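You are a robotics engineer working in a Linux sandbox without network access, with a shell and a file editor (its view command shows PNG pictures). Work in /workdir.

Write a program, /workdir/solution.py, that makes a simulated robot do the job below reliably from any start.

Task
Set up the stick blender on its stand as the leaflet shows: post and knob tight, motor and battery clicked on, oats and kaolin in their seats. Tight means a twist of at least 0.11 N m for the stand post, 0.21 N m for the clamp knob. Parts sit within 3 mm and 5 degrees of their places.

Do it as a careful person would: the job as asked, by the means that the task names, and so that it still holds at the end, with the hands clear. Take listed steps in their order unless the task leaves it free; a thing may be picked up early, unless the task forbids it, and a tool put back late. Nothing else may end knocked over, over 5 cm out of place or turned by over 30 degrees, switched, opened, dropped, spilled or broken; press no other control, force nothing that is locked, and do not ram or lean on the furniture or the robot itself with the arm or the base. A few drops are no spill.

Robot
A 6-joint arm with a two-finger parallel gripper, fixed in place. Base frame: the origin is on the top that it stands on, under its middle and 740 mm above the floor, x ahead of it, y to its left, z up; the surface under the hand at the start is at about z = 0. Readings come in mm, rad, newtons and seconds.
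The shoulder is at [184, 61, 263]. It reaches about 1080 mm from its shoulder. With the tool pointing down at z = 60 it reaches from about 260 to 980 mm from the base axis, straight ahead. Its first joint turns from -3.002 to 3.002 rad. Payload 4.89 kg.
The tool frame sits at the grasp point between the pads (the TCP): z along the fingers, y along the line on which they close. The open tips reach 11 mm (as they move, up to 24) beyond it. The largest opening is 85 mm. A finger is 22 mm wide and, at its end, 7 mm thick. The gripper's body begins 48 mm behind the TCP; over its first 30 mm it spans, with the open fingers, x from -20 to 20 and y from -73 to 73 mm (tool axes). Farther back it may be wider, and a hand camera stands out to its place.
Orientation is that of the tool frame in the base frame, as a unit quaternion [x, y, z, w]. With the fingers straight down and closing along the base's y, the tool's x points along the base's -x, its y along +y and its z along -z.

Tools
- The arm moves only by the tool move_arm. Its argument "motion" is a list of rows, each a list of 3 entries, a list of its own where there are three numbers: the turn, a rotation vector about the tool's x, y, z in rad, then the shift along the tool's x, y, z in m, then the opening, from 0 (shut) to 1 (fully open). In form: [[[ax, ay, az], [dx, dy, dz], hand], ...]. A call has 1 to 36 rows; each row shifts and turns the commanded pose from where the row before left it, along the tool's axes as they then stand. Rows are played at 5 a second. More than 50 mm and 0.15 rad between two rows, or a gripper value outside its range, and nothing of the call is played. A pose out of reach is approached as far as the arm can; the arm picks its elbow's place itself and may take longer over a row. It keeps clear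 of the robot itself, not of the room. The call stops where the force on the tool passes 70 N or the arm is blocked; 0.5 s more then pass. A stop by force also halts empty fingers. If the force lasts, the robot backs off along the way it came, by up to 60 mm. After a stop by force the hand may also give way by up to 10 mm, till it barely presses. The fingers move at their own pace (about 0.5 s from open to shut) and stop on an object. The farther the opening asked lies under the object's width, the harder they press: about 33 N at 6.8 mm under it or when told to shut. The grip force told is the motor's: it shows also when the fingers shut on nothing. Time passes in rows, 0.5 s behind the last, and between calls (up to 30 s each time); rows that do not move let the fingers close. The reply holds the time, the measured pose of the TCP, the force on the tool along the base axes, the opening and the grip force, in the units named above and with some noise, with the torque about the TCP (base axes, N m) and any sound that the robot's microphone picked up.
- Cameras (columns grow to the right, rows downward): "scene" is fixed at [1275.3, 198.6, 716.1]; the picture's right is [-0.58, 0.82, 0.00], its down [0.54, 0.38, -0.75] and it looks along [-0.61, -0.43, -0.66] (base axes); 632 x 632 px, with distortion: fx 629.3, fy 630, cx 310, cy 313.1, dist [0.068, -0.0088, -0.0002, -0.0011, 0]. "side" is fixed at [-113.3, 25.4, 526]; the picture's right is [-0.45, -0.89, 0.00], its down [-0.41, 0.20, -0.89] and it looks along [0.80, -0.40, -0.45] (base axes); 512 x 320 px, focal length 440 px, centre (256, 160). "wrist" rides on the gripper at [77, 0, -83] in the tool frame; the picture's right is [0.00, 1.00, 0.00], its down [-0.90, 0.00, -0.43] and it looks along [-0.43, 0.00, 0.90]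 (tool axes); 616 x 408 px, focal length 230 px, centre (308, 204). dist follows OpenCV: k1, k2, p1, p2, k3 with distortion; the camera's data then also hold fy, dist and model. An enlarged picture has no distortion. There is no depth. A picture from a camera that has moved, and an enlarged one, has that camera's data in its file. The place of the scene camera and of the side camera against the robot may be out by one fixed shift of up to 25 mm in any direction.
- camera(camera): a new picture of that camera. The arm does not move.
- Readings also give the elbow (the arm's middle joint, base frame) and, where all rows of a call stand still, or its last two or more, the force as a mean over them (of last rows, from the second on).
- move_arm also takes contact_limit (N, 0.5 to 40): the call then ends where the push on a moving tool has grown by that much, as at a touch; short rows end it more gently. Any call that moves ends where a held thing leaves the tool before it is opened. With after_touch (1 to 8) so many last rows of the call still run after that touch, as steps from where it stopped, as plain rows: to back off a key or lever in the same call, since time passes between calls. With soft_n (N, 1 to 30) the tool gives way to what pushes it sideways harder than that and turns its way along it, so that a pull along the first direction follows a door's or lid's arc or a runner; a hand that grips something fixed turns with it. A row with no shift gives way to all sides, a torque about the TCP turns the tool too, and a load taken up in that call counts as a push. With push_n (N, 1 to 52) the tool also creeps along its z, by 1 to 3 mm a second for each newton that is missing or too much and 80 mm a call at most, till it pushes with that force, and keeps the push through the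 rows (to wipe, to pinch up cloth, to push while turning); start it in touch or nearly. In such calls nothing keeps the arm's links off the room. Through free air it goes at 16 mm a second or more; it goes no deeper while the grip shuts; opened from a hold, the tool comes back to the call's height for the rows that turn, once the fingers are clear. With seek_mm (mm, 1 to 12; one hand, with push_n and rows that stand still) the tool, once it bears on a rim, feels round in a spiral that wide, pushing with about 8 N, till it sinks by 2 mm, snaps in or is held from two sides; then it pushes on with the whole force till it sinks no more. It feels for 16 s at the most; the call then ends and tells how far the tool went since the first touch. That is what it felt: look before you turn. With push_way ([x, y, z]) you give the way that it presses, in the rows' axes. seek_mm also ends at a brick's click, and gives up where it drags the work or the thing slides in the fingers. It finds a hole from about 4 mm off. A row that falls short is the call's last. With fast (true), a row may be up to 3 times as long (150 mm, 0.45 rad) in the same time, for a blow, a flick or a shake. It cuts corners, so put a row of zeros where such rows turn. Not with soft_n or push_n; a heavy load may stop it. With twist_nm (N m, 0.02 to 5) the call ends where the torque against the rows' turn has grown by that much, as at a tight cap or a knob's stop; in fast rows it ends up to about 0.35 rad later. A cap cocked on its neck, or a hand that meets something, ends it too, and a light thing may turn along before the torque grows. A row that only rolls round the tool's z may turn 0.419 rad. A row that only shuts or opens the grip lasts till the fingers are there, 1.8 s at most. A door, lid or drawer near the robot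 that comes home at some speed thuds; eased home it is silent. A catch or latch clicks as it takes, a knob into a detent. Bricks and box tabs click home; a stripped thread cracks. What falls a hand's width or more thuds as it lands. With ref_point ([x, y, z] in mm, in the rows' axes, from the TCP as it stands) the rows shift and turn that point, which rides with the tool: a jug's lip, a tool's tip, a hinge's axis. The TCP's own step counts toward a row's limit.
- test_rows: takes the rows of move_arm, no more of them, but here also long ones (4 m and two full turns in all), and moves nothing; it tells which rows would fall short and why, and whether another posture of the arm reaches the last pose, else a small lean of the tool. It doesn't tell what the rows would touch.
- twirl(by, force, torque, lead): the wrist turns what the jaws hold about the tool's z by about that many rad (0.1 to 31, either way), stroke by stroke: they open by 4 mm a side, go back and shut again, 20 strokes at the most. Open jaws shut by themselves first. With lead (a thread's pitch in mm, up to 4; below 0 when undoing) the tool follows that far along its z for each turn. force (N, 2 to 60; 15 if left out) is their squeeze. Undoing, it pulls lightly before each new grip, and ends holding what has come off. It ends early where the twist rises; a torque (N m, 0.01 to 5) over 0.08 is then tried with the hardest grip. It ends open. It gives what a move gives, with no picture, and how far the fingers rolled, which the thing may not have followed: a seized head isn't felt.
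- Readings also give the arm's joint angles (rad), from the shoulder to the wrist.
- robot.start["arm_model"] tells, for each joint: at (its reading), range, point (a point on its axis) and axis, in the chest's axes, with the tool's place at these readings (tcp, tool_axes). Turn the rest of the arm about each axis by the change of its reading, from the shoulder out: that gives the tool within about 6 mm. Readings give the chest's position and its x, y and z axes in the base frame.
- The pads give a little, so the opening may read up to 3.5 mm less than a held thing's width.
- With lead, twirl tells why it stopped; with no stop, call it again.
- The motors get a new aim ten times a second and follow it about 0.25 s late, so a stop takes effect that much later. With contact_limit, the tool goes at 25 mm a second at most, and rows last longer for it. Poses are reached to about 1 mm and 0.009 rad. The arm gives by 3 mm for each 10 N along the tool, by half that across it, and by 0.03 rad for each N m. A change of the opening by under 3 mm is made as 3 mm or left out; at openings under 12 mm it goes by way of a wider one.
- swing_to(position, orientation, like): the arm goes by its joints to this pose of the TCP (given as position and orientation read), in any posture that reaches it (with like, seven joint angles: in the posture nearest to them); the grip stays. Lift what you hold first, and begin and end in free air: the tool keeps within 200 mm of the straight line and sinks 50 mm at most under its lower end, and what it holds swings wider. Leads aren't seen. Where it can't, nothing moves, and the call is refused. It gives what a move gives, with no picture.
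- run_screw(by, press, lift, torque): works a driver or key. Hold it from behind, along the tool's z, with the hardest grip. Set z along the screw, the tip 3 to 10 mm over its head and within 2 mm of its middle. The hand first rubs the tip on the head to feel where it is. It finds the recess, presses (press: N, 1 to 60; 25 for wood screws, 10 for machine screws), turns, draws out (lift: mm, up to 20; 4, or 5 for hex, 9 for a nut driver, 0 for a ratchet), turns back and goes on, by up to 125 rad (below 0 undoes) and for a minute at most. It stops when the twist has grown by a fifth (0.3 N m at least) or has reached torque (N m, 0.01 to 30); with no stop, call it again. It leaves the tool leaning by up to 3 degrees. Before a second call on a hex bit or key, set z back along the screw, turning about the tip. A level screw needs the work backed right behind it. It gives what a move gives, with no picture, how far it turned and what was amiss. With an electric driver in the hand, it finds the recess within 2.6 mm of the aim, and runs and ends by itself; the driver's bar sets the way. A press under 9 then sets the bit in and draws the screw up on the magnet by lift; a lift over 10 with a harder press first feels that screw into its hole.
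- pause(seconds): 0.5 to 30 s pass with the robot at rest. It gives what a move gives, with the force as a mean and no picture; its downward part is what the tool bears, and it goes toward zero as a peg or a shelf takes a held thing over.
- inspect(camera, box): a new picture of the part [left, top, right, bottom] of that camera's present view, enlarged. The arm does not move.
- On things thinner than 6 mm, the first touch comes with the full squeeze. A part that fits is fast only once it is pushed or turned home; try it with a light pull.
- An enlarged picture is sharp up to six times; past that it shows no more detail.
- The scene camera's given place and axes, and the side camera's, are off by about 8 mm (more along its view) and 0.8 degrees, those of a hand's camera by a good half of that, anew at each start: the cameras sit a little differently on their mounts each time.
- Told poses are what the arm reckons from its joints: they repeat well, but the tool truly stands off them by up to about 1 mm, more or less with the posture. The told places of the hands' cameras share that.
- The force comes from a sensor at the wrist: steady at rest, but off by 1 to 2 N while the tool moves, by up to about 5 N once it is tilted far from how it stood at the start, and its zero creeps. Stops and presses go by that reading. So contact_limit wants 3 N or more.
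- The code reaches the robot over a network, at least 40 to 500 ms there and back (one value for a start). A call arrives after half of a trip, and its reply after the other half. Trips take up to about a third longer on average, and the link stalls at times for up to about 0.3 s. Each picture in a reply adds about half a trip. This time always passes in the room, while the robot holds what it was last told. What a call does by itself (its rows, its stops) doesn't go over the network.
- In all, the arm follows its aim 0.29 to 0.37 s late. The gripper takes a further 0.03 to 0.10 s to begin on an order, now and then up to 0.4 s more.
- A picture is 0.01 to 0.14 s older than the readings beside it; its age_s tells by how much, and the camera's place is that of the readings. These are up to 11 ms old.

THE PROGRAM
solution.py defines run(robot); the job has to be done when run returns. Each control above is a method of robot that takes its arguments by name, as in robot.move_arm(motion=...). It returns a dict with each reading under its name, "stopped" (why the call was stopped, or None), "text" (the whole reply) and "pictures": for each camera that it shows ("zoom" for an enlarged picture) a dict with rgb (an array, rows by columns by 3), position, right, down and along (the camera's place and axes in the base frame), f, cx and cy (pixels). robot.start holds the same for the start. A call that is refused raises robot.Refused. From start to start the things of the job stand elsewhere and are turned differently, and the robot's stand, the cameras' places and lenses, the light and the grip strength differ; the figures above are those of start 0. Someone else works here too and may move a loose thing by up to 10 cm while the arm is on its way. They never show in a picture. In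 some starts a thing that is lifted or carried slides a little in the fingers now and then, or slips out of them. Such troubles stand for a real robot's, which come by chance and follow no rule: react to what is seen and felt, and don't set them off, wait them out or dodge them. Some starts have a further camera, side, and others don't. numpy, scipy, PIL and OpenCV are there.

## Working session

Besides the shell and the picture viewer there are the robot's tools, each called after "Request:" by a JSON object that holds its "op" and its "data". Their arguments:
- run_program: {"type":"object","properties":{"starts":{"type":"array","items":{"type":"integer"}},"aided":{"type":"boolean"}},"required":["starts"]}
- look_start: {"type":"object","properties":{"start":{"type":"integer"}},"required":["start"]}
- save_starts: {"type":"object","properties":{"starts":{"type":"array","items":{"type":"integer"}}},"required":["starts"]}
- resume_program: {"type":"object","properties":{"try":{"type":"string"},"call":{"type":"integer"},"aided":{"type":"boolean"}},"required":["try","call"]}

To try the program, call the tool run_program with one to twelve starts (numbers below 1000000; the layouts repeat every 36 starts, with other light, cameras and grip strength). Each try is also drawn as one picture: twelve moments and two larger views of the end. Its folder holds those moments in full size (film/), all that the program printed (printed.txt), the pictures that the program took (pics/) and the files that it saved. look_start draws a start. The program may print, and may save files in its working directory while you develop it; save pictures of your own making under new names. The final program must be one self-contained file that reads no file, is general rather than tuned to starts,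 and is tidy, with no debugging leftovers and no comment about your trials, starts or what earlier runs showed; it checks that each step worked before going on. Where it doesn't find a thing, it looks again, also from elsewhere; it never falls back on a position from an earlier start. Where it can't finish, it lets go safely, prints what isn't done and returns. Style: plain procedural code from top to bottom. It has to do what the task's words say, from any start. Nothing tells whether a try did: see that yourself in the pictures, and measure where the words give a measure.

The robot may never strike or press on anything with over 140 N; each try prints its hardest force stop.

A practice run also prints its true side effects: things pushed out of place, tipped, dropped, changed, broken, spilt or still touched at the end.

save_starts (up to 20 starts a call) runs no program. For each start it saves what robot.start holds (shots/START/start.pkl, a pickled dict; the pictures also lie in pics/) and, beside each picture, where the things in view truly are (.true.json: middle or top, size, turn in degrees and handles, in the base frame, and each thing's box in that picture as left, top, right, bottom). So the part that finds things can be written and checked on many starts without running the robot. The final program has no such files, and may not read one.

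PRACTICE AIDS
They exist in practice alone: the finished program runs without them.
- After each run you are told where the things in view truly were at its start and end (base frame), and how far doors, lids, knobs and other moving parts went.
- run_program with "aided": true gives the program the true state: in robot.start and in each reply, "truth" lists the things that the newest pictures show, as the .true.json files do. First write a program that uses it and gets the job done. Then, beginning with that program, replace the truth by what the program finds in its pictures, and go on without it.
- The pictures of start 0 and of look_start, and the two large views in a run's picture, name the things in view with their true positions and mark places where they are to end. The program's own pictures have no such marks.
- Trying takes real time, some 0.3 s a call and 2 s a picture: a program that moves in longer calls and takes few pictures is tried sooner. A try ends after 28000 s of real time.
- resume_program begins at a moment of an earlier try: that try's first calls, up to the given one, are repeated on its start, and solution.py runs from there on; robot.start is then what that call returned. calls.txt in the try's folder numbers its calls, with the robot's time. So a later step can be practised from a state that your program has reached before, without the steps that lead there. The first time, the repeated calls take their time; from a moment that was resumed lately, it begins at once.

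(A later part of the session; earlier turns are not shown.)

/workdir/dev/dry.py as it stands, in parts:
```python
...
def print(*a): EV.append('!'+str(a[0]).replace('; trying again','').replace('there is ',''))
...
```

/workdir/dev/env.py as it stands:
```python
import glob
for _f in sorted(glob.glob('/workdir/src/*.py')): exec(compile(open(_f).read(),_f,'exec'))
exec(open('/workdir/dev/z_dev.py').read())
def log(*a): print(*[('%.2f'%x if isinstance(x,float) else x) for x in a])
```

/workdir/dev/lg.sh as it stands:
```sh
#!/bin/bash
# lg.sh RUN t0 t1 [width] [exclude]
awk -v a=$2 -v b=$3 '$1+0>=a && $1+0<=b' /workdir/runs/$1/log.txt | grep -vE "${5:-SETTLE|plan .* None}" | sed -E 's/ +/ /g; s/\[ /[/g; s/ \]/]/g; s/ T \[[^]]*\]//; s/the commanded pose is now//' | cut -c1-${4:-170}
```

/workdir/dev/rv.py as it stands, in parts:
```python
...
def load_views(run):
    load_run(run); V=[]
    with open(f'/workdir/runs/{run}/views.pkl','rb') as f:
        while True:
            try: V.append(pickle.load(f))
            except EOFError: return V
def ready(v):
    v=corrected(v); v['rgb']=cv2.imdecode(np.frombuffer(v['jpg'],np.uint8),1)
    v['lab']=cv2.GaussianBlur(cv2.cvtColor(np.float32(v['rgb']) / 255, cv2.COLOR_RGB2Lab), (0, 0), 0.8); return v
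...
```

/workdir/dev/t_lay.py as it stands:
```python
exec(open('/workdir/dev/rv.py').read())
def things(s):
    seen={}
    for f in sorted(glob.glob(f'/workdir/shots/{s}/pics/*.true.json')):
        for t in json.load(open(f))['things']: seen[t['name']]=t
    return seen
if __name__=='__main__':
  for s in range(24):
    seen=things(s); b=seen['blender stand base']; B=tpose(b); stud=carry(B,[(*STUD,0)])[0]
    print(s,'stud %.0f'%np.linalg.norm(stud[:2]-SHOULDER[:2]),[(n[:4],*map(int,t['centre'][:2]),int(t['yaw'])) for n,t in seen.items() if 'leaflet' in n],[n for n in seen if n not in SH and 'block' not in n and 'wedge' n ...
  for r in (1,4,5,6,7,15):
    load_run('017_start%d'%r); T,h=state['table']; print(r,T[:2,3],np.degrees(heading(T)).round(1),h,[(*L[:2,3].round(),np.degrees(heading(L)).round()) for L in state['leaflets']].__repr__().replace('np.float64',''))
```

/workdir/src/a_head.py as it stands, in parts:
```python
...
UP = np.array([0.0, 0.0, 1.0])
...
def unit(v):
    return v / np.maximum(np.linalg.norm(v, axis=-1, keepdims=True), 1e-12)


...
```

```bash
cd /workdir; cat src/f_find.py
```

```text
# ---------------------------------------------------------------- finding things by their colours

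def blanked(tones, view, balls):
    """The tones with no number where the picture shows these balls."""
    covered = np.zeros(tones.shape[:2], np.uint8)
    rim = unit(grid(*[(-1, 0, 1)] * 3))
    for ball in balls[(balls[:, :3] - view["at"]) @ view["axes"][:, 2] > balls[:, 3]]:
        outline = np.clip(pixels(view, ball[:3] + ball[3] * rim), -9000, 9000)
        cv2.fillConvexPoly(covered, cv2.convexHull(np.int32(outline)), 1)
    return np.where(covered[..., None] > 0, np.float32(np.nan), tones)


def tones_of(view):
    """Brightness, redness and yellowness against the wood's, and the local contrast; not a number on the fingers."""
    logs = np.log(cv2.GaussianBlur(np.float32(view["rgb"]), (0, 0), 0.7) + 6)
    tones = np.stack([logs.mean(2), logs[..., 0] - logs[..., 1], logs[..., 1] - logs[..., 2]], -1)
    if "wood" not in state:
        warm = (np.abs(tones[..., 1] - 0.15) < 0.15) & (np.abs(tones[..., 2] - 0.35) < 0.18) & (tones[..., 0] > 3.7)
        state["wood"] = np.median(tones[warm], 0)
    tones -= state["wood"]
    wooden = (np.abs(tones[..., 1:]) < (0.05, 0.07)).all(-1)
    if wooden.mean() > 0.03:
        tones -= np.median(tones[wooden], 0)
    around = cv2.medianBlur(np.uint8(np.clip(128 + 80 * tones[..., 0], 0, 255)), 2 * int(view["f"] / 20) + 1)
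    tones = np.dstack([tones, tones[..., 0] - (around - 128.0) / 80]).astype(np.float32)
    return blanked(tones, view, view["fingers"] + (0, 0, 0, 4))


def likeness(tones, colour):
    """How much the tones are of this colour, from 0 to 1."""
    if colour == "odd":
        return 1 - likeness(tones, "wood") * np.exp(-(tones[..., 3] / 0.14) ** 2)
    if colour == "print":
        return np.minimum(np.abs(tones[..., 3]) / 0.2, 1)
    middle, spread = np.float32(COLOURS[colour])
    return np.exp(-0.5 * (((tones[..., :3] - middle) / spread) ** 4).sum(-1))


def behind_leaflets(view, points):
    covered = np.zeros(points.shape[:-1], bool)
    for T in state["leaflets"]:
        board = inverse(T @ LEAFLET_BOARD)
        eye, local = carry(board, [view["at"]])[0], points @ board[:3, :3].T + board[:3, 3]
        share = local[..., 2] / (local[..., 2] - eye[2] + 1e-9)
        crossing = local[..., :2] + share[..., None] * (eye[:2] - local[..., :2])
        covered |= (share > 0) & (share < 1) & (np.abs(crossing) < LEAFLET_HALF + 4).all(-1)
    return covered


def chart_of(views, low, high, step):
    """A map of the table between two corners, whose layers are filled in when they are asked for."""
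    for view in views:
        if "tones" not in view:
            view["tones"] = tones_of(view)
    cells = np.stack(np.meshgrid(np.arange(low[0], high[0], step), np.arange(low[1], high[1], step)), -1)
    return {"views": views, "cells": cells, "step": step, "tones": {}, "layers": {}}


def layer(chart, height, colour):
    """For each cell, the share of the pictures that show this colour at this height over it; and their number."""
    height = 8 * round(height / 8)
    if height not in chart["tones"]:
        points = np.dstack([chart["cells"], np.full(chart["cells"].shape[:2], height)])
        chart["tones"][height] = np.array([sample(view["tones"], pixels(view, points), np.nan) for view in chart["views"]])
        for view, tones in zip(chart["views"], chart["tones"][height]):
            tones[behind_leaflets(view, points)] = np.nan
    if (height, colour) not in chart["layers"]:
        shares = likeness(chart["tones"][height], colour)
        count = np.isfinite(shares).sum(0)
        chart["layers"][height, colour] = np.float32(np.nansum(shares, 0) / (count + 0.3)), count
    return chart["layers"][height, colour]


def spots_round(middle, radius, height, colour, weight, count=8):
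    angles = np.arange(count) * 2 * np.pi / count
    return [(middle[0] + radius * np.cos(a), middle[1] + radius * np.sin(a), height, colour, weight / count) for a in angles]


def colour_spots(name, rest):
    """Where a thing at the pose rest shows which colour: x, y, z, colour and weight, which is below 0 for 'not'."""
    spots = []
    if name == "leaflet":
        for x in np.linspace(-195, 195, 9):
            spots += [(x, -16, 0, "wood", 0.05), (x, 4, 8, "wood", -0.05)]
            for z in (32, 96, 160, 224):
                spots += [(x, z / np.tan(LEAFLET_SLOPE), z, colour, weight)
                          for colour, weight in (("white", 0.02), ("print", 0.03), ("wood", -0.02))]
        return spots + [(x, y, z, "wood", 0.05) for x in (-228, 228) for y, z in ((4, 0), (16, 32))]
    if upright(rest):
        for middle, radius, height, colour, weight in TOP_COLOURS[name]:
            spots += spots_round(middle, radius, height, colour, weight, 8 if radius else 1)
        return spots
    outline = np.array(OUTLINES[name], float)
    for height, colour in SIDE_COLOURS[name]:
        x, _, z = carry(rest, [(0, 0, height)])[0]
        radius, share = np.interp(height, outline[:, 1], outline[:, 0]), 1 / len(SIDE_COLOURS[name])
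        spots += [(x, side * radius / 2, z + radius / 2, colour, share / 3) for side in (-1, 0, 1)]
        spots += [(x, side * (radius + 11), z, colour, -share / 2.2) for side in (-1, 1)]
    for height, (_, colour) in ((-12, SIDE_COLOURS[name][0]), (HEIGHTS[name] + 12, SIDE_COLOURS[name][-1])):
        spots.append((*carry(rest, [(0, 0, height)])[0], colour, -0.1))
    return spots


def candidates(chart, name, rest, allowed, count, angles=None):
    """The poses of a thing resting on the table that its colours speak for most, each with its score."""
    spots = colour_spots(name, rest)
    if angles is None:
        angles = np.radians(np.arange(0, 360, 7.5)) if name in ("base", "holder") or not upright(rest) else np.zeros(1)
    rows, columns = allowed.shape
    pad = int(300 / chart["step"])
    layers = {}
    for _, _, z, colour, weight in spots:
        if (z, colour, weight > 0) not in layers:
            share, seen = layer(chart, z, colour)
            layers[z, colour, weight > 0] = np.pad(share + np.float32(0.6 * (weight < 0) * (seen == 0)), pad)
    best, best_angle = np.full(allowed.shape, -1.0), np.zeros(allowed.shape)
    for angle in angles:
        score = np.zeros(allowed.shape, np.float32)
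        for x, y, z, colour, weight in spots:
            at = (x + 1j * y) * np.exp(1j * angle) / chart["step"]
            column, row = pad + round(at.real), pad + round(at.imag)
            score += np.float32(weight) * layers[z, colour, weight > 0][row:row + rows, column:column + columns]
        best_angle[score > best] = angle
        best = np.maximum(best, score)
    best[~allowed] = -1
    found = []
    for _ in range(count):
        cell = np.unravel_index(best.argmax(), best.shape)
        if best[cell] > 0.12:
            found.append((best[cell], pose((*chart["cells"][cell], 0), (0, 0, best_angle[cell])) @ rest))
        best[np.linalg.norm(chart["cells"] - chart["cells"][cell], axis=2) < (400 if name == "leaflet" else 30)] = -1
    return found


def find_table(views):
    """Notes the table's top as a pose, with x across it, and half its size."""
    chart = chart_of(views, (-1300, -1300), (1300, 1300), 5.0)
    share, count = layer(chart, 0, "wood")
    wood = cv2.morphologyEx(np.uint8(share > 0.45), cv2.MORPH_OPEN, np.ones((3, 3)))
    labels, sizes = cv2.connectedComponentsWithStats(cv2.dilate(wood, np.ones((7, 7))))[1:3]
    wood[labels != 1 + sizes[1:, cv2.CC_STAT_AREA].argmax()] = 0
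    rim = chart["cells"][(wood > 0) & (cv2.dilate(np.uint8((wood == 0) & (count > 0)), np.ones((3, 3))) > 0)]
    angles = np.radians(np.arange(0, 180, 0.25))
    lines = [np.convolve(np.bincount(np.int32((rim @ (np.cos(a), np.sin(a)) + 2000) / 2)), np.ones(4)).max() for a in angles]
    frame = min(spin(angles[np.argmax(lines)] + np.array([0, np.pi / 2])), key=lambda T: np.std(chart["cells"][wood > 0] @ T[:2, 0]))
    local = chart["cells"][wood > 0] @ frame[:2, :2]
    low, high = np.percentile(local, (0.15, 99.85), axis=0)
    state["table"] = frame @ pose((*(low + high) / 2, 0)), (high - low) / 2 + 2


def inside_table(points):
    """How far these points lie within the table's edges."""
    T, half = state["table"]
    return (half - np.abs((points[..., :2] - T[:2, 3]) @ T[:2, :2])).min(-1)


def table_chart(views, step):
    T, half = state["table"]
    corners = carry(T, grid((-half[0], half[0]), (-half[1], half[1]), [0]))[:, :2]
    return chart_of(views, np.maximum(corners.min(0) - 60, (-600, -1300)), np.minimum(corners.max(0) + 60, 1300), step)


def leaflet_boxes(T):
    """Boxes round a leaflet's board, its prop and the sheet that they stand on."""
    return [box(T @ LEAFLET_BOARD @ pose((0, 0, -8)), (*(2 * LEAFLET_HALF + 10), 24)), box(T @ pose((0, 130, 72)), (270, 116, 144)),
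            box(T @ pose((0, 95, 0)), (2 * LEAFLET_HALF[0], 190, 6))]


def map_room(views):
    """Notes the table, the leaflets that stand along one side of it and the wall behind them."""
    state["leaflets"], state["fixtures"] = [], []
    find_table(views)
    table, half = state["table"]
    chart = table_chart(views, 8.0)
    search = grid(np.arange(-32, 33, 8), np.arange(-16, 17, 8), [0], [0], [0], (-0.05, 0, 0.05))
    back = np.sign(table[:3, 0] @ (table[:3, 3] - SHOULDER)) * table[:3, 0]
    angles = np.arctan2(back[1], back[0]) - np.pi / 2 + np.radians(np.arange(-15, 16, 5))
    allowed = (inside_table(chart["cells"]) > 20) & ((chart["cells"] - table[:2, 3]) @ back[:2] > 0)
    found = [T for score, T in candidates(chart, "leaflet", np.eye(4), allowed, 3, angles) if score > 0.6]
    state["leaflets"] = [fit("leaflet", T, views, T, (20, 20, 0, 0, 0, 0.1), search, blur=8.0)[0] for T in found]
    for T in state["leaflets"]:
        state["fixtures"] += leaflet_boxes(T)
    state["fixtures"].append(box(pose((half[0] + 96) * back + 500 * UP) @ table, (200, 6000, 3000)))


def find_clutter(views):
    """Notes what else stands on the table near the parts."""
    balls = np.vstack([part_balls(name, T) for name, T in state["poses"].items() if name != "base"]) + (0, 0, 0, 8)
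    chart = table_chart([dict(view, tones=blanked(view["tones"], view, balls)) for view in views], 5.0)
    state["clutter"] = []
    cells = np.dstack([chart["cells"], np.full(chart["cells"].shape[:2], 12.0)])
    solid = (inside_table(cells) > 25) & (distance(cells, room()) > 20)
    solid &= np.min([np.linalg.norm(cells - T[:3, 3], axis=2) for T in state["poses"].values()], 0) < 260
    tops = np.zeros(solid.shape)
    for height in (8, 24, 48, 80, 120, 160):
        share, seen = layer(chart, height, "odd")
        solid &= (share > 0.62) & (seen >= 2)
        tops[cv2.morphologyEx(np.uint8(solid), cv2.MORPH_OPEN, np.ones((2, 2))) > 0] = 1.3 * height + 16
    while tops.any():
        cell = np.unravel_index(tops.argmax(), tops.shape)
        group = (tops > 0) & (np.linalg.norm(cells - cells[cell], axis=2) < 36)
        middle, radius = cv2.minEnclosingCircle(np.float32(cells[group][:, :2]))
        state["clutter"].append((np.r_[middle, tops[cell] / 2], UP, radius + 6, tops[cell] / 2))
        tops[group] = 0


# ---------------------------------------------------------------- looking for the parts

def overlook(height=480.0):
    """Wide pictures of the table from high up, round the spot that the scene camera is aimed at."""
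    scene = state["robot"].start["pictures"]["scene"]
    at, along = np.array(scene["position"]), np.array(scene["along"])
    middle = bearing_of(at - along * at[2] / along[2])
    views = []
    for side, tilt, away in ((0.5, 0.65, 470), (0.25, 0.2, 490), (0, 0.75, 500), (-0.25, 0.2, 490), (-0.5, 0.65, 470),
                             (-0.95, 0.45, 390)):
        short, roll = grid(np.arange(0, 0.9, 0.1), (np.pi, 3.0, 2.8, 2.6, -3.0, -2.8, -2.6)).T
        bearing = middle + side + short
        spots = SHOULDER * (1, 1, 0) + np.c_[away * np.cos(bearing), away * np.sin(bearing), height + 0 * bearing]
        goals = pose(spots) @ facing(bearing - short / 2, tilt, roll)
        usable = clearance(goals, tool_balls(FULL_OPENING), room()) > 15
        if usable.any() and travel(goals[usable.argmax()], rest=3, insist=False):
            views.append(look())
    return views


def go_to_see(name, T, away, others=(), toward=None, steep=0.8):
    """Takes the camera to about this far from a thing, with a free view and from another side than the other views.

    toward is the side to look from, steep the sine of the angle at which to look down.
    """
    points = corners_of(name, T)
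    middle = (points.min(0) + points.max(0)) / 2
    swing, tilt, roll, more = grid(np.radians(np.arange(-135, 181, 45)), (0.0, 0.35, 0.7), np.radians(np.arange(-135, 181, 45)),
                                   (0, 90, 200)).T
    keep = (tilt > 0) | (swing == 0)
    turns = spin(bearing_of(middle) + swing[keep]) @ pose(turn=(np.pi - tilt[keep, None]) * (0, 1, 0)) @ spin(roll[keep])
    goals = pose(middle) @ turns @ pose((20, 0, 83) - (away + more[keep, None]) * UP)
    goals = np.concatenate([[state["tool"]], goals])
    gaps = clearance(goals, loaded_balls(FULL_OPENING), room())
    gaps[0] = 50
    goals = goals[gaps > 20]
    eyes = carry(goals, [CAMERA_AT])[:, 0]
    rays = points[::7, None] + np.linspace(0.03, 0.9, 16)[:, None] * (eyes[:, None, None] - points[::7, None])
    covered = (distance(rays, near(room(without=(name, "base", "unknown")), points, 300)) < 0).any(2).mean(1)
    local = carry(inverse(goals), points)
    ahead = local[..., 2] - CAMERA_AT[2]
    aside = (np.abs(local[..., 1]) > np.where(local[..., 0] > 77 - 0.62 * ahead, 0.9, 0.36) * ahead) | (
        local[..., 0] > 77 + 0.22 * ahead) | (local[..., 0] < 77 - 1.1 * ahead)
    cost = 8 * covered + 8 * aside.mean(1) + np.abs(np.linalg.norm(eyes - middle, axis=1) - away) / 130
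    cost += 0.4 * np.abs(joints_for(goals)[0] - joints_for(state["tool"])[0]).max(1) + 0.6 * (np.arange(len(goals)) > 0)
    cost += 4 * np.maximum(np.abs(unit(eyes - middle)[:, 2] - steep) - 0.2, 0)
    if toward is not None:
        cost += 6 * (1 - unit((eyes - middle) * (1, 1, 0)) @ toward)
    for view in others:
        cost += 8 * np.maximum(0.55 - np.linalg.norm(unit(eyes - middle) - unit(view["at"] - middle), axis=1), 0)
    for best in np.argsort(cost)[:5]:
        if best == 0 or travel(goals[best], rest=3, insist=False):
            break
    open_wide()


def colour_score(name, T, view):
    """How well one picture bears out the colours of a part at the pose T."""
    foot = pose(T[:3, 3] * (1, 1, 0))
    if upright(T):
        spots, frame = colour_spots(name, T), T
    else:
        spots = colour_spots(name, lying(name))
        frame = foot @ spin(np.arctan2(T[1, 2], T[0, 2])) @ pose(-lying(name)[:3, 3] * (1, 1, 0))
    tones = sample(tones_of(view), pixels(view, carry(frame, [spot[:3] for spot in spots])), np.nan)
    return sum(weight * np.nan_to_num(likeness(tone, colour), nan=0.4) for tone, (*_, colour, weight) in zip(tones, spots))


def on_table(name, T, views, leeway):
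    """Fits a part that rests on the table, within leeway mm of the pose T."""
    middle = carry(T, [(0, 0, MIDDLES.get(name, 0))])[0]
    turns = name in ("jug", "holder", "base") or not upright(T)
    steps = np.linspace(-leeway, leeway, 9)
    search = grid(steps, steps, [0], [0], [0], np.linspace(-1, 1, 5) * leeway / 80 if turns else [0])
    return fit(name, T, views, pose(middle), (leeway, leeway, 0, 0, 0, turns * leeway / 60), search, blur=max(leeway / 4, 1.5))


def overlap(name, T):
    """How deep the part at the pose T would stick in other things."""
    balls, (boxes, cylinders) = part_balls(name, T), room(without=(name, "unknown"))
    return (balls[:, 3] - distance(balls[:, :3], (boxes, cylinders[len(state["clutter"]):]))).max()


def confirm(name, T):
    """Looks closely at a place where the part seems to be; gives how sure that is, and its pose."""
    long = not upright(T) and name in ("post", "shaft")
    go_to_see(name, T, 340)
    views = [look(corners_of(name, T), 75 if name == "jug" or long else 35)]
    if name == "jug":
        steps = np.arange(-20, 21, 5)
        turns = [fit(name, T @ spin(turn), views, T, (20, 20, 0, 0, 0, 0.5),
                     grid(steps, steps, [0], [0], [0], np.radians(np.arange(-30, 30, 7.5))), blur=4.0)
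                 for turn in np.radians(np.arange(0, 360, 60))]
        T = max(turns, key=lambda result: result[1])[0]
    guesses = [T]
    if long:
        middle = pose(carry(T, [(0, 0, HEIGHTS[name] / 2)])[0])
        guesses = [middle @ spin(turn) @ inverse(middle) @ pose(shift * unit(T[:3, 2] * (1, 1, 0))) @ T
                   for turn in (0, np.pi) for shift in range(-60, 61, 20)]
    T, share = max((on_table(name, guess, views, 12) for guess in guesses), key=lambda result: result[1])
    if long:
        views.append(look(corners_of(name, T), 20))
        T, share = on_table(name, T, views[1:], 6)
    colours = colour_score(name, T, views[-1])
    return min(share / (0.3 if name == "jug" else 0.42), colours / 0.3) - max(overlap(name, T) - 8, 0) / 15, T


def pick_out(name, chart, fallen):
    """Finds the part on the chart and notes its pose; True if it is there."""
    cells = np.dstack([chart["cells"], np.full(chart["cells"].shape[:2], 14.0)])
    allowed = (inside_table(cells) > 0) & (np.linalg.norm(cells - SHOULDER * (1, 1, 0), axis=2) < 1200)
    allowed &= np.abs(np.arctan2(cells[..., 1], cells[..., 0] - SHOULDER[0])) < 2.1
    allowed[allowed] = distance(cells[allowed], (room(without=(name, "unknown"))[0], [
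        piece for other, T in state["poses"].items() if other not in (name, "base") for piece in cylinders_of(other, T)])) > 8
    rests = [np.eye(4)] + [lying(name) for _ in range(name in SIDE_COLOURS and (fallen or name in ("post", "motor")))]
    found = [(score - np.clip(overlap(name, T) - 8, 0, 30) / 100, T) for rest in rests for score, T in candidates(chart, name, rest, allowed, 3)]
    found.sort(key=lambda guess: -guess[0])
    best = 1.0, None
    for score, T in found[:5]:
        if score > max(0.2, 0.45 * found[0][0]) and best[0] < 1.3:
            best = max(best, confirm(name, T), key=lambda result: result[0])
    if best[1] is not None:
        state["poses"][name] = best[1]
    return best[1] is not None


def at_seat(name):
    """Looks for a part that may have come to rest on or just over its seat, and notes its pose; True if it is there."""
    seat, views = seat_of(name), []
    state["poses"][name] = raised(seat, 8)
    for _ in range(3):
        go_to_see(name, seat, 280, views)
        views.append(look(corners_of(name, seat), 25))
    del state["poses"][name]
    steps, turns = np.linspace(-1, 1, 5), name in ("jug", "holder")
    pivot = seat @ pose((0, 0, HEIGHTS[name] / 2 * (name != "holder")))
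    search = grid(8 * steps, 8 * steps, np.arange(0, 21, 4), 0.16 * steps[::2], 0.16 * steps[::2], 0.15 * steps[::2] if turns else [0])
    T, share = max(fit(name, seat, views, pivot, (6, 6, 10, 0.08, 0.08, 0.15 * turns), search, blur=3.0),
                   fit(name, seat, views, pivot, (2, 2, 2, 0.015, 0.015, 0.06 * turns), blur=1.5), key=lambda result: result[1])
    if share > (0.3 if name == "jug" else 0.42):
        state["poses"][name] = T
    return name in state["poses"]


def search_for(name):
    """Looks for a part that is not where it was: first round that place, then all over the table."""
    last = state["poses"].pop(name, None)
    state["unknown"] = True
    try:
        if last is not None:
            last, views = pose(last[:3, 3] * (1, 1, 0)), []
            if np.linalg.norm(last[:2, 3] - seat_of(name)[:2, 3]) < 45 and at_seat(name):
                return
            for _ in range(3):
                go_to_see(name, last, 430, views)
                views.append(look())
            if pick_out(name, chart_of(views, last[:2, 3] - 330, last[:2, 3] + 330, 3.0), True):
                return
        for height in (480, 400):
            if pick_out(name, table_chart(overlook(height), 4.0), True):
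                return
    finally:
        state["unknown"] = False
    raise Trouble(f"the {name} is not to be found")


def survey():
    """Maps the table, measures the base and the hand camera, and finds all parts."""
    move(aloft(state["tool"], 430, 560))
    for height in (480, 420, 540):
        views = overlook(height)
        map_room(views)
        chart = table_chart(views, 4.0)
        for _, T in candidates(chart, "base", np.eye(4), inside_table(chart["cells"]) > 40, 1):
            state["poses"]["base"] = on_table("base", T, views, 16)[0]
        if "base" in state["poses"] and measure_base():
            break
    else:
        raise Trouble("the base is not to be found")
    views = [corrected(view) for view in views]
    map_room(views)
    chart = table_chart(views, 4.0)
    missing = [name for name in ("lid", "jug", "knob", "oats", "kaolin", "motor", "holder", "battery", "shaft", "post")
               if not pick_out(name, chart, False)]
    for name in missing:
        search_for(name)
    find_clutter(views)
    state["unknown"] = False
```

```bash
cd /workdir; cat dev/dry.py dev/dry2.sh dev/ed.py; cat dev/z_dev.py | head -120
```

```text
# dry.py first last : kinematic dry run of the job on shuffled layouts
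exec(open('/workdir/dev/rv.py').read())
import sys,time
RUNS=['017_start%d'%s for s in(1,5,6)]+['021_start%d'%s for s in(8,9,10,11,13,16,17,40,43,51)]+['014_start%d'%s for s in(20,38,54,57,84,95)]+['016_start0','016_start3']
exec(open('/workdir/dev/t_lay.py').read().split("if __name__")[0].split('\n',1)[1])
def layout(run):
    f=f'/tmp/lay_{run}.pkl'
    if not os.path.exists(f) and run[:3] in('014','016'):
        s=int(run[9:])%36; P={SH[n]:truth_pose(SH[n],[*t['centre'],t['yaw'],t['tilt']]) for n,t in things(s).items() if n in SH}
        if run[:3]=='014':
            vs=pickle.load(open(f'/workdir/runs/{run}/survey.pkl','rb'))[0]; [v.update(lab=cv2.GaussianBlur(cv2.cvtColor(np.float32(v['rgb'])/255,cv2.COLOR_RGB2Lab),(0,0),0.8)) for v in vs]; state.clear(); state.update(poses={},clutter=[],unknown=False); map_room(vs); state['clutter']=[]
        else: load_run(run); state['leaflets']=state['leaflets'][:2]
        pickle.dump(({k:state[k] for k in('fixtures','leaflets','clutter','table')},P),open(f,'wb'))
    if not os.path.exists(f):
        V=load_views(run); P=([v['poses'] for v in V if len(v['poses'])==11]+[state['poses']])[0]
        pickle.dump(({k:state[k] for k in('fixtures','leaflets','clutter','table')},P),open(f,'wb'))
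    return pickle.load(open(f,'rb'))
class Fake:
    Refused=KeyError
    def __init__(s,T): s.T=T; s.w=85.; s.rows=0; s.obj=None
    def reply(s): return dict(position=s.T[:3,3],orientation=Rotation.from_matrix(s.T[:3,:3]).as_quat(),grip_width=s.w,stopped=None,text='',time_s=s.rows/5,torque=np.zeros(3))
    def pause(s,**k): return s.reply()
    def move_arm(s,motion,**k):
        r=None
        for turn,shift,o in motion:
            assert np.linalg.norm(turn)<0.15 and np.linalg.norm(shift)<0.05
            U=s.T@pose(np.array(shift)*1000,turn); s.rows+=1
            if 'contact_limit' in k and state['held'] and state.get('floor') is not None and (U@state['held'][1])[2,3]<state['floor'] and U[2,3]<s.T[2,3]:
                s.T=raised(U,state['floor']-(U@state['held'][1])[2,3]); r=s.reply(); r['stopped']='touch'; return r
            q,ok=joints_for(U)
            if not ok and q[2]<0.01: EV.append('reach')
            s.T=U; s.w=max(o*85,WIDTHS[state['cur']] if o*85<WIDTHS[state['cur']] and state.get('tips') is None else 0)
        return s.reply()
EV=[]
def look(*a,**k): return {'at':carry(state['tool'],[CAMERA_AT])[0]}
def in_hand(l=6):
    n,h=state['held']
    if state.pop('fresh',0): state['held']=n,pose(rng.normal(0,1,3)*(1,0.3,1),rng.normal(0,0.02,3)*(0.3*(n in('jug','holder')),1,2*(n=='jug')))@h
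    return True
_g=grasp
def grasp(n,g):
    if n!=state['step']: EV.append('moved '+n)
    state['cur']=n; state['fresh']=1; state['floor']=None; EV.append('g'); _g(n,g)
def still_there(n,l): state['poses'][n]=pose((*rng.normal(0,0.4,2),0))@state['poses'][n]; return True
def stand_stays(n): return True
def find_buttons():
    T=state['poses']['motor']; vs=[]
    for _ in range(2): go_to_see('motor',T,260,vs,steep=0.5); vs.append(look())
    if np.linalg.norm(vs[0]['at']-vs[1]['at'])<1: EV.append('nosee')
    if state.get('bt') is None or np.linalg.norm(state['bt']-T[:3,3])>5: state['poses']['motor']=pose(T[:3,3])@spin(rng.uniform(0,7)); state['bt']=T[:3,3]
def inspect_step(n,s): v=[look()]; go_to_see(n,state['poses'][n],280,v); return True
_l=lower
def lower(p,r,f=6.,e=0.): state['floor']=p[2,3]+e; _l(p,r,f,e); state['floor']=None
def press(f,rows=8,**k): return True
def screw_on(n,place):
    state['held'],state['poses'][n]=None,place
    over=pose(place[:3,3]+sum(GRIP_HEIGHTS[n])*UP)@facing(bearing_of(place[:3,3]))
    if not joints_for(raised(over,THREADS[n][3]))[1]: EV.append('screwreach')
    move(over@spin(heading(inverse(over)@state['tool']))); state['fastened'].add(n); let_go(n)
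_d=detours
def detours(*a):
    EV.append('D'); yield from _d(*a)
def search_for(n): raise Stuck('search')
_p=print
_pc=plan_carry
def plan_carry_(n,pl,*a):
    p=_pc(n,pl,*a)
    if os.environ.get('V')==n: _p(n,'seat' if a[-1] else 'halt',state['poses'][n][:3,3].round(),'up' if upright(state['poses'][n]) else 'lying',None if p is None else ((state['poses'][n]@p[0])[:3,2],p[1][:3,3].round(),upright(p[1]),(p[1]@p[0])[:3,2]))
    return p
def print(*a): EV.append('!'+str(a[0]).replace('; trying again','').replace('there is ',''))
for seed in (eval(sys.argv[1]) if __name__=='__main__' else ()):
    rng=np.random.default_rng(seed); run=RUNS[seed%21]; fix,P=layout(run); state.clear(); state.update(fix); state['fixtures']=sum(map(leaflet_boxes,fix['leaflets']),[])+fix['fixtures'][-1:]; EV.clear()
    state.update(poses=dict(P),done=[],fastened=set(),held=None,unknown=False,opening=85.,cur='post')
    if seed>=21:
        names=[n for n in P if n!='base']; spots=[carry(P[n],[(0,40*(n=='holder'),MIDDLES.get(n,0))])[0]*(1,1,0) for n in names]; state['poses']={'base':P['base']}
        for n in sorted(names,key=lambda n:-HEIGHTS[n]*(n in('post','motor'))-300*(n=='jug')-100*(n in('lid','holder'))):
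            for k in range(3000):
                rest=lying(n) if n in('post','motor') and not upright(P[n]) else pose((0,-40*(n=='holder'),0))
                T=pose(spots[rng.integers(10)]+(*rng.normal(0,12+k/20,2),0))@spin(rng.uniform(0,7))@rest
                if overlap(n,T)<-14 and inside_table(part_balls(n,T)[:,:3]).min()>15 and 360<np.linalg.norm(T[:2,3]-SHOULDER[:2])<910: break
            state['poses'][n]=T
    R=Fake(pose((385,-357,444))@facing(-0.8)); state['robot']=R; take_in(R.reply()); state['aim']=state['tool']; t0=time.process_time(); out=[]
    for n in STEPS:
        state['cur']=state['step']=n; EV.clear()
        try: do_step(n); state['done'].append(n)
        except (Trouble,Stuck) as e: EV.append('FAIL')
        ev=[e for e in dict.fromkeys(EV) if e not in('g','D')]; g=EV.count('g')
        if ev or g>1+(n in('post','motor')): out.append(f"{n}[{g} {' '.join(ev)}]")
        if n not in state['done']: dev_save(f'/tmp/dry_{seed}.pkl'); break
    _p(*([seed,'L%d'%(int(run[9:])%36),*out] if out else ['.']),end='; ',flush=True)
#!/bin/bash
cd /workdir; export OMP_NUM_THREADS=1
timeout 570 python3 dev/dry.py "list($1)[::2]" > /tmp/d1.txt 2>&1 & timeout 570 python3 dev/dry.py "list($1)[1::2]" > /tmp/d2.txt 2>&1; wait; cat /tmp/d1.txt /tmp/d2.txt | cut -c1-3000
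def sub(f,a,b,n=1):
    f='/workdir/'+f; s=open(f).read(); assert s.count(a)>=1,(f,a); open(f,'w').write(s.replace(a,b,n))
def redef(f,name,new):
    import re
    f='/workdir/'+f; s=open(f).read(); m=re.search(r'^def %s\(.*?(?=^def |^# ---|\Z)'%name,s,re.S|re.M); assert m,name
    open(f,'w').write(s[:m.start()]+(new.strip('\n')+'\n\n\n' if new else '')+s[m.end():])
# ---------------------------------------------------------------- DEV ONLY
import time, pickle, traceback
np.set_printoptions(precision=2, suppress=True, linewidth=170)
SH={'stand post':'post','blender motor':'motor','stand blender shaft':'shaft','splash lid':'lid','holder arm':'holder','oats dose jar':'oats','kaolin dose jar':'kaolin','clamp knob':'knob','battery pack':'battery','blending jug':'jug','blender stand base':'base'}
LOG=[]
def log(*a):
    s=' '.join(('%.2f'%x if isinstance(x,float) else str(x)) for x in a)
    with open('log.txt','a') as f: f.write('%6.1f %s\n'%(state['reply']['time_s'] if 'reply' in state else 0,s))
def tpose(t):
    n=SH[t['name']]; T=pose((*t['centre'][:2],0),(0,0,np.radians(t['yaw'])))
    if n=='post' and t['tilt']>45: return T@spin(-np.pi/2*(t['centre'][2]>15))@lying('post')@pose((0,0,-4))
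    if n=='motor' and t['tilt']>45: return T@pose((0,0,23),(0,np.pi/2,0))@pose((0,0,-58))@spin(np.pi)
    if n=='holder': return T@pose((0,-37.25,0))
    if n=='jug': return T@pose((4.5,0,0))
    return T
def rep(tag):
    r=state['reply']
    extra=[l for l in r['text'].split('\n') if not l.startswith(('time_s','position','orientation','force:','torque','grip_w','gripper_f','joint a','elbow','chest','joints allow'))]
    mf=[l[12:] for l in extra if l.startswith('mean force')]; extra=[l[:110] for l in extra if not l.startswith(('mean force','stopped'))]
    log(tag,np.array(r['position']),'F',mf[0] if mf else r['force'],'T',r['torque'],'w',r['grip_width'],(r['stopped'] or '')[:75],' | '.join(extra))
def draw(name,v,T,U,who):
    im=v['rgb'][:,:,::-1].copy()
    for P,c in((T,(0,0,255)),(U,(0,255,0))):
        for u in pixels(v,carry(P,visible_lines(name,P,v)[0])): cv2.circle(im,(int(u[0]*8),int(u[1]*8)),6,c,-1,cv2.LINE_AA,3)
    state['nfit']=state.get('nfit',0)+1
    cv2.imwrite('f%03d_%s_%s.jpg'%(state['nfit'],name,who),im)
def dev_wrap():
    g=globals()
    import sys
    ti=g['take_in']
    def take_in_(reply):
        r=ti(reply); fr=sys._getframe(1); names=[]
        while fr and len(names)<4:
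            if fr.f_code.co_name not in('follow','run','take_in_'): names.append(fr.f_code.co_name)
            fr=fr.f_back
        rep('<'.join(names[:2])); return r
    g['take_in']=take_in_
    ft=g['fit']
    def fit_(name,T,views,*a,**k):
        t=time.process_time(); U,share=ft(name,T,views,*a,**k)
        who=sys._getframe(1).f_code.co_name; state['fits']=state.get('fits',[])[-40:]+[(U,share)]
        if who!='base_edges' and not state.get('quiet'):
            log('  fit',who,name,'share',float(share),'at',U[:3,3],'moved',U[:3,3]-T[:3,3],'turn',np.degrees(turn_of(U@inverse(T))))
            if name!='leaflet': draw(name,views[0],T,U,who)
        return U,share
    g['fit']=fit_
    cf=g['confirm']
    def confirm_(name,T):
        state['quiet']=True; sure,U=cf(name,T); state['quiet']=False
        log('  confirm',name,'up' if upright(T) else 'lying','sure',float(sure),'at',carry(U,[(0,0,MIDDLES.get(name,0))])[0],'yaw %.0f'%np.degrees(heading(U)),'from',carry(T,[(0,0,MIDDLES.get(name,0))])[0],'share/col',state.get('lastshare'),state.get('lastcol'))
        draw(name,state['lastview'],T,U,'confirm'); return sure,U
    g['confirm']=confirm_
    cs=g['colour_score']
    def colour_score_(name,T,view):
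        c=cs(name,T,view); state['lastcol']='%.2f'%c; state['lastview']=view; state['lastshare']='%.2f'%max([sh for U,sh in state['fits'][-40:] if U is T]+[0]); return c
    g['colour_score']=colour_score_
    pc=g['plan_carry']
    def plan_carry_(name,*a,**k):
        t=time.process_time(); p=pc(name,*a,**k)
        if p is None: log('  plan',name,None,time.process_time()-t)
        else:
            A=state['poses'][name]@p[0]; B=p[1]@p[0]
            log('  plan',name,'pick',A[:3,3],A[:3,2],'place',B[:3,3],B[:3,2],time.process_time()-t)
        return p
    g['plan_carry']=plan_carry_
class Spy:
    def __init__(s,r): s.r=r; s.start=r.start; s.Refused=r.Refused; s.T={}; s.L={}; s.note(r.start)
    def note(s,reply):
        for t in reply.get('truth') or []:
            n=SH.get(t['name'],t['name']); v=np.array([*t['centre'],t.get('yaw',0),t.get('tilt',0)],float); o=s.T.get(n)
            held=state.get('held') and state['held'][0]==n
            if o is not None and not held and (np.abs(v[:3]-s.L[n][:3]).max()>=3 or abs(v[4]-s.L[n][4])>=3): log('TRUTH',n,s.L[n],'->',v); s.L[n]=v
            if o is None or held: s.L[n]=v
            s.T[n]=v
        state['truth']=s.T
        return reply
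    def __getattr__(s,k):
        f=getattr(s.r,k)
        return lambda *a,**kw: s.note(f(*a,**kw))
_run=run
def run(robot):
    dev_wrap(); g=globals()
    for fn in ('lower','sits','follow_base','stand_stays','at_seat','push_home','put_down_anyhow','inspect_step','search_for','find_buttons','recover','set_down','press','do_step','tighten'):
        def w(f,fn):
            def h(*a,**k):
                if fn in('search_for','recover','set_down','do_step','push_home','put_down_anyhow'): log('##',fn,*[x for x in a if isinstance(x,str)])
                if fn=='follow_base': B0=state['poses']['base']
                r=f(*a,**k)
                if fn=='lower': log('HIGH',state['held'][0],float(height_over(a[0])))
                if fn=='at_seat' or fn=='stand_stays' and not r: log('##',fn,a[0],r)
                if fn=='press': log('PRESSED',a,k,held_pose()[:3,3],r)
                if fn=='sits': off=inverse(seat_of(a[0]))@state['poses'][a[0]]; log('SITS',a[0],r,off[:3,3],np.degrees(turn_of(off)),'pose',state['poses'][a[0]][:3,3],'truth',state.get('truth',{}).get(a[0]))
                if fn=='tighten': log('TIGHT',a[0],r,'truth',state.get('truth',{}).get('post'),state.get('truth',{}).get('holder'))
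                if fn=='inspect_step' and a[0]=='knob': log('AFTERKNOB',[(n,(inverse(seat_of(n))@state['poses'][n])[:2,3]) for n in('holder','shaft')])
                if fn=='follow_base' and B0 is not state['poses']['base']: log('BASE moved',state['poses']['base'][:3,3],np.degrees(heading(state['poses']['base'])))
                if fn=='find_buttons': log('BUTTONS',float(np.degrees(heading(state['poses']['motor']))),state.get('truth',{}).get('motor'))
                return r
            return h
        g[fn]=w(g[fn],fn)
    lk=g['look']; VS=[]
    def look_(*a,**k):
        import sys
        v=lk(*a,**k); w={k:x for k,x in v.items() if k not in('lab','rgb')}
        w.update(jpg=cv2.imencode('.jpg',v['rgb'],[1,96,cv2.IMWRITE_JPEG_SAMPLING_FACTOR,cv2.IMWRITE_JPEG_SAMPLING_FACTOR_444])[1].tobytes(),t=state['reply']['time_s'],who=sys._getframe(1).f_code.co_name,poses=dict(state['poses']),truth=dict(state.get('truth',{})))
        with open('views.pkl','ab') as f: pickle.dump(w,f)
        return v
    g['look']=look_
    st=g['settle']
    def settle_(T,*a):
        st(T,*a); e=inverse(T)@state['tool']; a=inverse(T)@state['aim']; log('SETTLE left',e[:3,3],turn_of(e)*1000,'aim',a[:3,3],turn_of(a)*1000)
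    g['settle']=settle_
    import builtins
    def print_(*a): log('PRINT',*a); builtins.print(*a)
    g['print']=print_
    try: _run(Spy(robot))
    except Exception: log(traceback.format_exc()); builtins.print(traceback.format_exc()[-600:])
    log('cpu',time.process_time()); dev_save()
def dev_begin(robot):
    dev_wrap()
    state.update(robot=robot,poses={},fixtures=[],leaflets=[],clutter=[],held=None,unknown=True,seat=np.zeros(6),told_shift=np.zeros(3),opening=85.)
```

```bash
cd /workdir; for f in runs/02[1-3]_start*/log.txt runs/01[7-9]_start*/log.txt runs/020_start*/log.txt; do awk -v f=$(basename $(dirname $f)) '/grasp/ && /w /{g=$0; gt=$1} /left the tool/{print f, "grasp@" gt, substr(g,8,48), "->", substr($0,1,70)}' $f; done 2>/dev/null | cut -c1-190
```

```text
021_start11 grasp@1326.7 move<grasp [ 740.6 -115.2   73.4] F [-0.5, -1.68 -> 1335.8 travel<hover [ 510.3 -379.7  184.9] F [-2.1, 0.5, -5.2] T [-0.0
021_start16 grasp@221.3 move<grasp [803.6 -78.8  65.7] F [3.62, -0.95, - ->  230.9 travel<hover [669.3  39.7 294.5] F [-1.1, 0.0, 1.3] T [0.01, 0.
021_start16 grasp@1043.5 move<grasp [ 524.3 -292.2   67.3] F [-0.26, 0.18 -> 1075.7 move<lower [ 811.  -341.1  204.8] F [-0.6, -0.1, 0.4] T [-0.01,
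023_start48 grasp@1191.5 move<grasp [1008.3  -78.    68.3] F [-1.5, -1.1, -> 1191.5 move<grasp [1008.3  -78.    68.3] F [-1.5, -1.1, -0.1] T [0.13,
023_start48 grasp@1481.7 move<grasp [ 711.1 -125.    70.4] F [-0.89, -0.2 -> 1485.5 travel<bring [ 711.5 -124.4  268.8] F [-1.0, -1.0, -0.3] T [0.1
023_start52 grasp@330.5 move<grasp [804.5 -77.   65.2] F [2.4, -2.54, -0 ->  338.8 travel<set_down [668.6  47.5 256.2] F [2.7, -1.5, 3.5] T [0.38,
023_start76 grasp@166.6 move<grasp [ 308.5 -459.    68.4] F [-2.38, -0.0 ->  175.4 travel<set_down [ 363.2 -511.   291.3] F [-1.9, -0.2, 2.3] T [0
023_start87 grasp@507.8 move<grasp [ 490.1 -600.5  196.8] F [-0.03, -0.5 ->  510.2 travel<bring [ 466.2 -569.   376.3] F [-0.2, -0.8, -1.0] T [0.1
017_start6 grasp@609.1 move<grasp [ 727.1 -363.1  191.5] F [-0.68, -0.4 ->  618.1 travel<go_to_see [ 760.  -321.5  312.5] F [0.3, 0.0, -1.0] T [0
```

```bash
cd /workdir; dev/ev.sh 023_start18 "BUTTONS|PRINT|## do_step motor|## recover" 160 2>/dev/null | head; cat dev/ev.sh
```

```text
 942.0 ## do_step motor
1038.1 PRINT the motor's buttons are not to be seen; trying again
1038.1 ## recover motor
1046.6 BUTTONS -59.23 [679. -99. 58. 30. 0.]
1334.5 PRINT The blender is set up.
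#!/bin/bash
# ev.sh rundir [pattern]
grep -E "${2:-##|TIGHT|AFTERK|HIGH|PRESSED|SITS|BASE|BUTTONS|PRINT|TRUTH|cpu|stopped in.*(limit|left|blocked)}" /workdir/runs/$1/log.txt | sed -E 's/ +/ /g; s/\[ /[/g; s/ \]/]/g' | cut -c1-${3:-190}
```

```bash
cd /workdir; cat > dev/t_btn.py <<'E'
exec(open('/workdir/dev/rv.py').read())
V=load_views('023_start18')
ims=[]
for v in V:
    if v['who']=='find_buttons':
        T=v['poses']['motor']; d=v['at']-T[:3,3]
        print('%.0f'%v['t'],T[:3,3].round(),'from %.0f'%np.degrees(np.arctan2(d[1],d[0])),'steep %.2f'%unit(d-58*UP)[2],'dist %.0f'%np.linalg.norm(d),v['truth'].get('motor'))
        ready(v) if 'rgb' not in v else 0
        ims.append(cv2.resize(v['rgb'][:,:,::-1],(308,204)))
while len(ims)%4: ims.append(0*ims[0])
cv2.imwrite('/tmp/b.png',np.vstack([np.hstack(ims[i:i+4]) for i in range(0,len(ims),4)]))
E
python3 dev/t_btn.py; cat dev/rv.py | head -40
```

```text
1002 [ 680. -100.    0.] from 30 steep 0.81 dist 220 [679. -99.  58.  30.   0.]
exec(open('/workdir/dev/env.py').read())
import json,os
def load_run(run):
    d=f'/workdir/runs/{run}/'
    st=pickle.load(open(d+'state.pkl','rb')); state.clear(); state.update(st); state['reply']={'time_s':0,'grip_width':30}; state['held']=None; state['unknown']=False
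    times={int(l.split()[0]):float(l.split()[1]) for l in open(d+'calls.txt') if l[0].isdigit()}
    P=[]
    for f in sorted(glob.glob(d+'pics/*.json')):
        n=int(os.path.basename(f).split('_')[0])
        if n and 'true' not in f: P.append((times.get(n,0),f))
    return sorted(P)
def load_view(f,width=30):
    p=json.load(open(f)); p['rgb']=cv2.imread(f[:-5]+'.png')[:,:,::-1].copy()
    view=as_view(p); turned=view['axes']@CAMERA_AXES.T
    view["tool"] = pose(view["at"] - state["told_shift"] - turned @ CAMERA_AT, Rotation.from_matrix(turned).as_rotvec())
    balls = tool_balls(width); balls = balls[(balls[:, 2] > -80) & (balls[:, 0] < 30)]
    view["fingers"] = np.c_[carry(view["tool"], balls[:, :3]), balls[:, 3]]; view['held']=None
    return corrected(view)
def load_views(run):
    load_run(run); V=[]
    with open(f'/workdir/runs/{run}/views.pkl','rb') as f:
        while True:
            try: V.append(pickle.load(f))
            except EOFError: return V
def ready(v):
    v=corrected(v); v['rgb']=cv2.imdecode(np.frombuffer(v['jpg'],np.uint8),1)
    v['lab']=cv2.GaussianBlur(cv2.cvtColor(np.float32(v['rgb']) / 255, cv2.COLOR_RGB2Lab), (0, 0), 0.8); return v
def truth_pose(n,t):
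    inv={v:k for k,v in SH.items()}; T=tpose({'name':inv[n],'centre':t[:3],'yaw':t[3],'tilt':t[4]})
    if t[4]<45: T[2,3]=t[2]-{'base':15,'holder':7}.get(n,HEIGHTS[n]/2)
    return TTraceback (most recent call last):
  File "/workdir/dev/t_btn.py", line 9, in <module>
    ims.append(cv2.resize(v['rgb'][:,:,::-1],(308,204)))
                          ~^^^^^^^
KeyError: 'rgb'
```

```bash
cd /workdir; sed -i "s/ready(v) if 'rgb' not in v else 0/v=ready(v)/" dev/t_btn.py; python3 dev/t_btn.py; dev/lg.sh 023_start18 942 1047 130 | grep -E "plan|##|PRINT|BUTT|fit on_table" | head -30
```

```text
1002 [ 680. -100.    0.] from 30 steep 0.81 dist 220 [679. -99.  58.  30.   0.]
1010 [ 680. -100.    0.] from -85 steep 0.71 dist 317 [679. -99.  58.  30.   0.]
1014 [ 680. -100.    0.] from -130 steep 0.71 dist 318 [679. -99.  58.  30.   0.]
1021 [ 680. -100.    0.] from 112 steep 0.71 dist 317 [679. -99.  58.  30.   0.]
1026 [ 680. -100.    0.] from 171 steep 0.75 dist 321 [679. -99.  58.  30.   0.]
1032 [ 680. -100.    0.] from -23 steep 0.72 dist 317 [679. -99.  58.  30.   0.]
1038 [ 680. -100.    0.] from 63 steep 0.55 dist 310 [679. -99.  58.  30.   0.]
1041 [ 680. -100.    0.] from 63 steep 0.55 dist 310 [679. -99.  58.  30.   0.]
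1047 [ 680. -100.    0.] from -36 steep 0.55 dist 309 [679. -99.  58.  30.   0.]
 942.0 fit on_table base share 0.64 at [657.6 -345.05 0.] moved [-0.46 0.03 0.] turn [0. 0. -0.08]
 942.0 ## do_step motor
 942.0 plan motor pick [721.45 -170.02 28.2] [0.49 -0.07 -0.87] place [684.5 -97.4 51.] [-0.75 -0.43 -0.5] 1.14
 942.0 plan motor pick [680. -100. 82.] [0. 0. -1.] place [707.05 -305.38 268.] [0. -0. -1.] 0.36
 954.9 fit on_table motor share 0.73 at [772.01 -177.8 23.] moved [0.13 -0.22 0.] turn [0. 0. 0.04]
 960.2 fit on_table motor share 0.77 at [771.79 -177.67 23.] moved [-0.23 0.13 0.] turn [0. -0. 0.04]
 975.7 ## set_down
1002.4 fit on_table motor share 0.72 at [679.52 -99.04 0.] moved [-0.48 0.96 0.] turn [0. 0. 0.]
1009.5 fit on_table motor share 0.78 at [679.24 -98.87 0.] moved [-0.28 0.17 0.] turn [0. 0. 0.]
1014.5 fit on_table motor share 0.77 at [679.04 -99.67 0.] moved [-0.2 -0.8 0.] turn [0. 0. 0.]
1020.8 fit on_table motor share 0.74 at [678.73 -98.67 0.] moved [-0.31 1.01 0.] turn [0. 0. 0.]
1025.7 fit on_table motor share 0.74 at [678.58 -99.34 0.] moved [-0.15 -0.68 0.] turn [0. 0. 0.]
1032.4 fit on_table motor share 0.78 at [678.96 -99.12 0.] moved [0.38 0.22 0.] turn [0. 0. 0.]
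1038.1 fit on_table motor share 0.74 at [679.06 -98.85 0.] moved [0.1 0.27 0.] turn [0. 0. 0.]
1038.1 PRINT the motor's buttons are not to be seen; trying again
1038.1 ## recover motor
1040.7 fit on_table motor share 0.73 at [679.06 -98.8 0.] moved [-0.94 1.2 0.] turn [0. 0. 0.]
1046.6 fit on_table motor share 0.77 at [678.9 -98.65 0.] moved [-0.16 0.15 0.] turn [0. 0. 0.]
1046.6 BUTTONS -59.23 [679. -99. 58. 30. 0.]
1046.6 plan motor pick [678.9 -98.65 82.] [0. -0. -1.] place [707.05 -305.38 268.] [0. 0. -1.] 0.26
```

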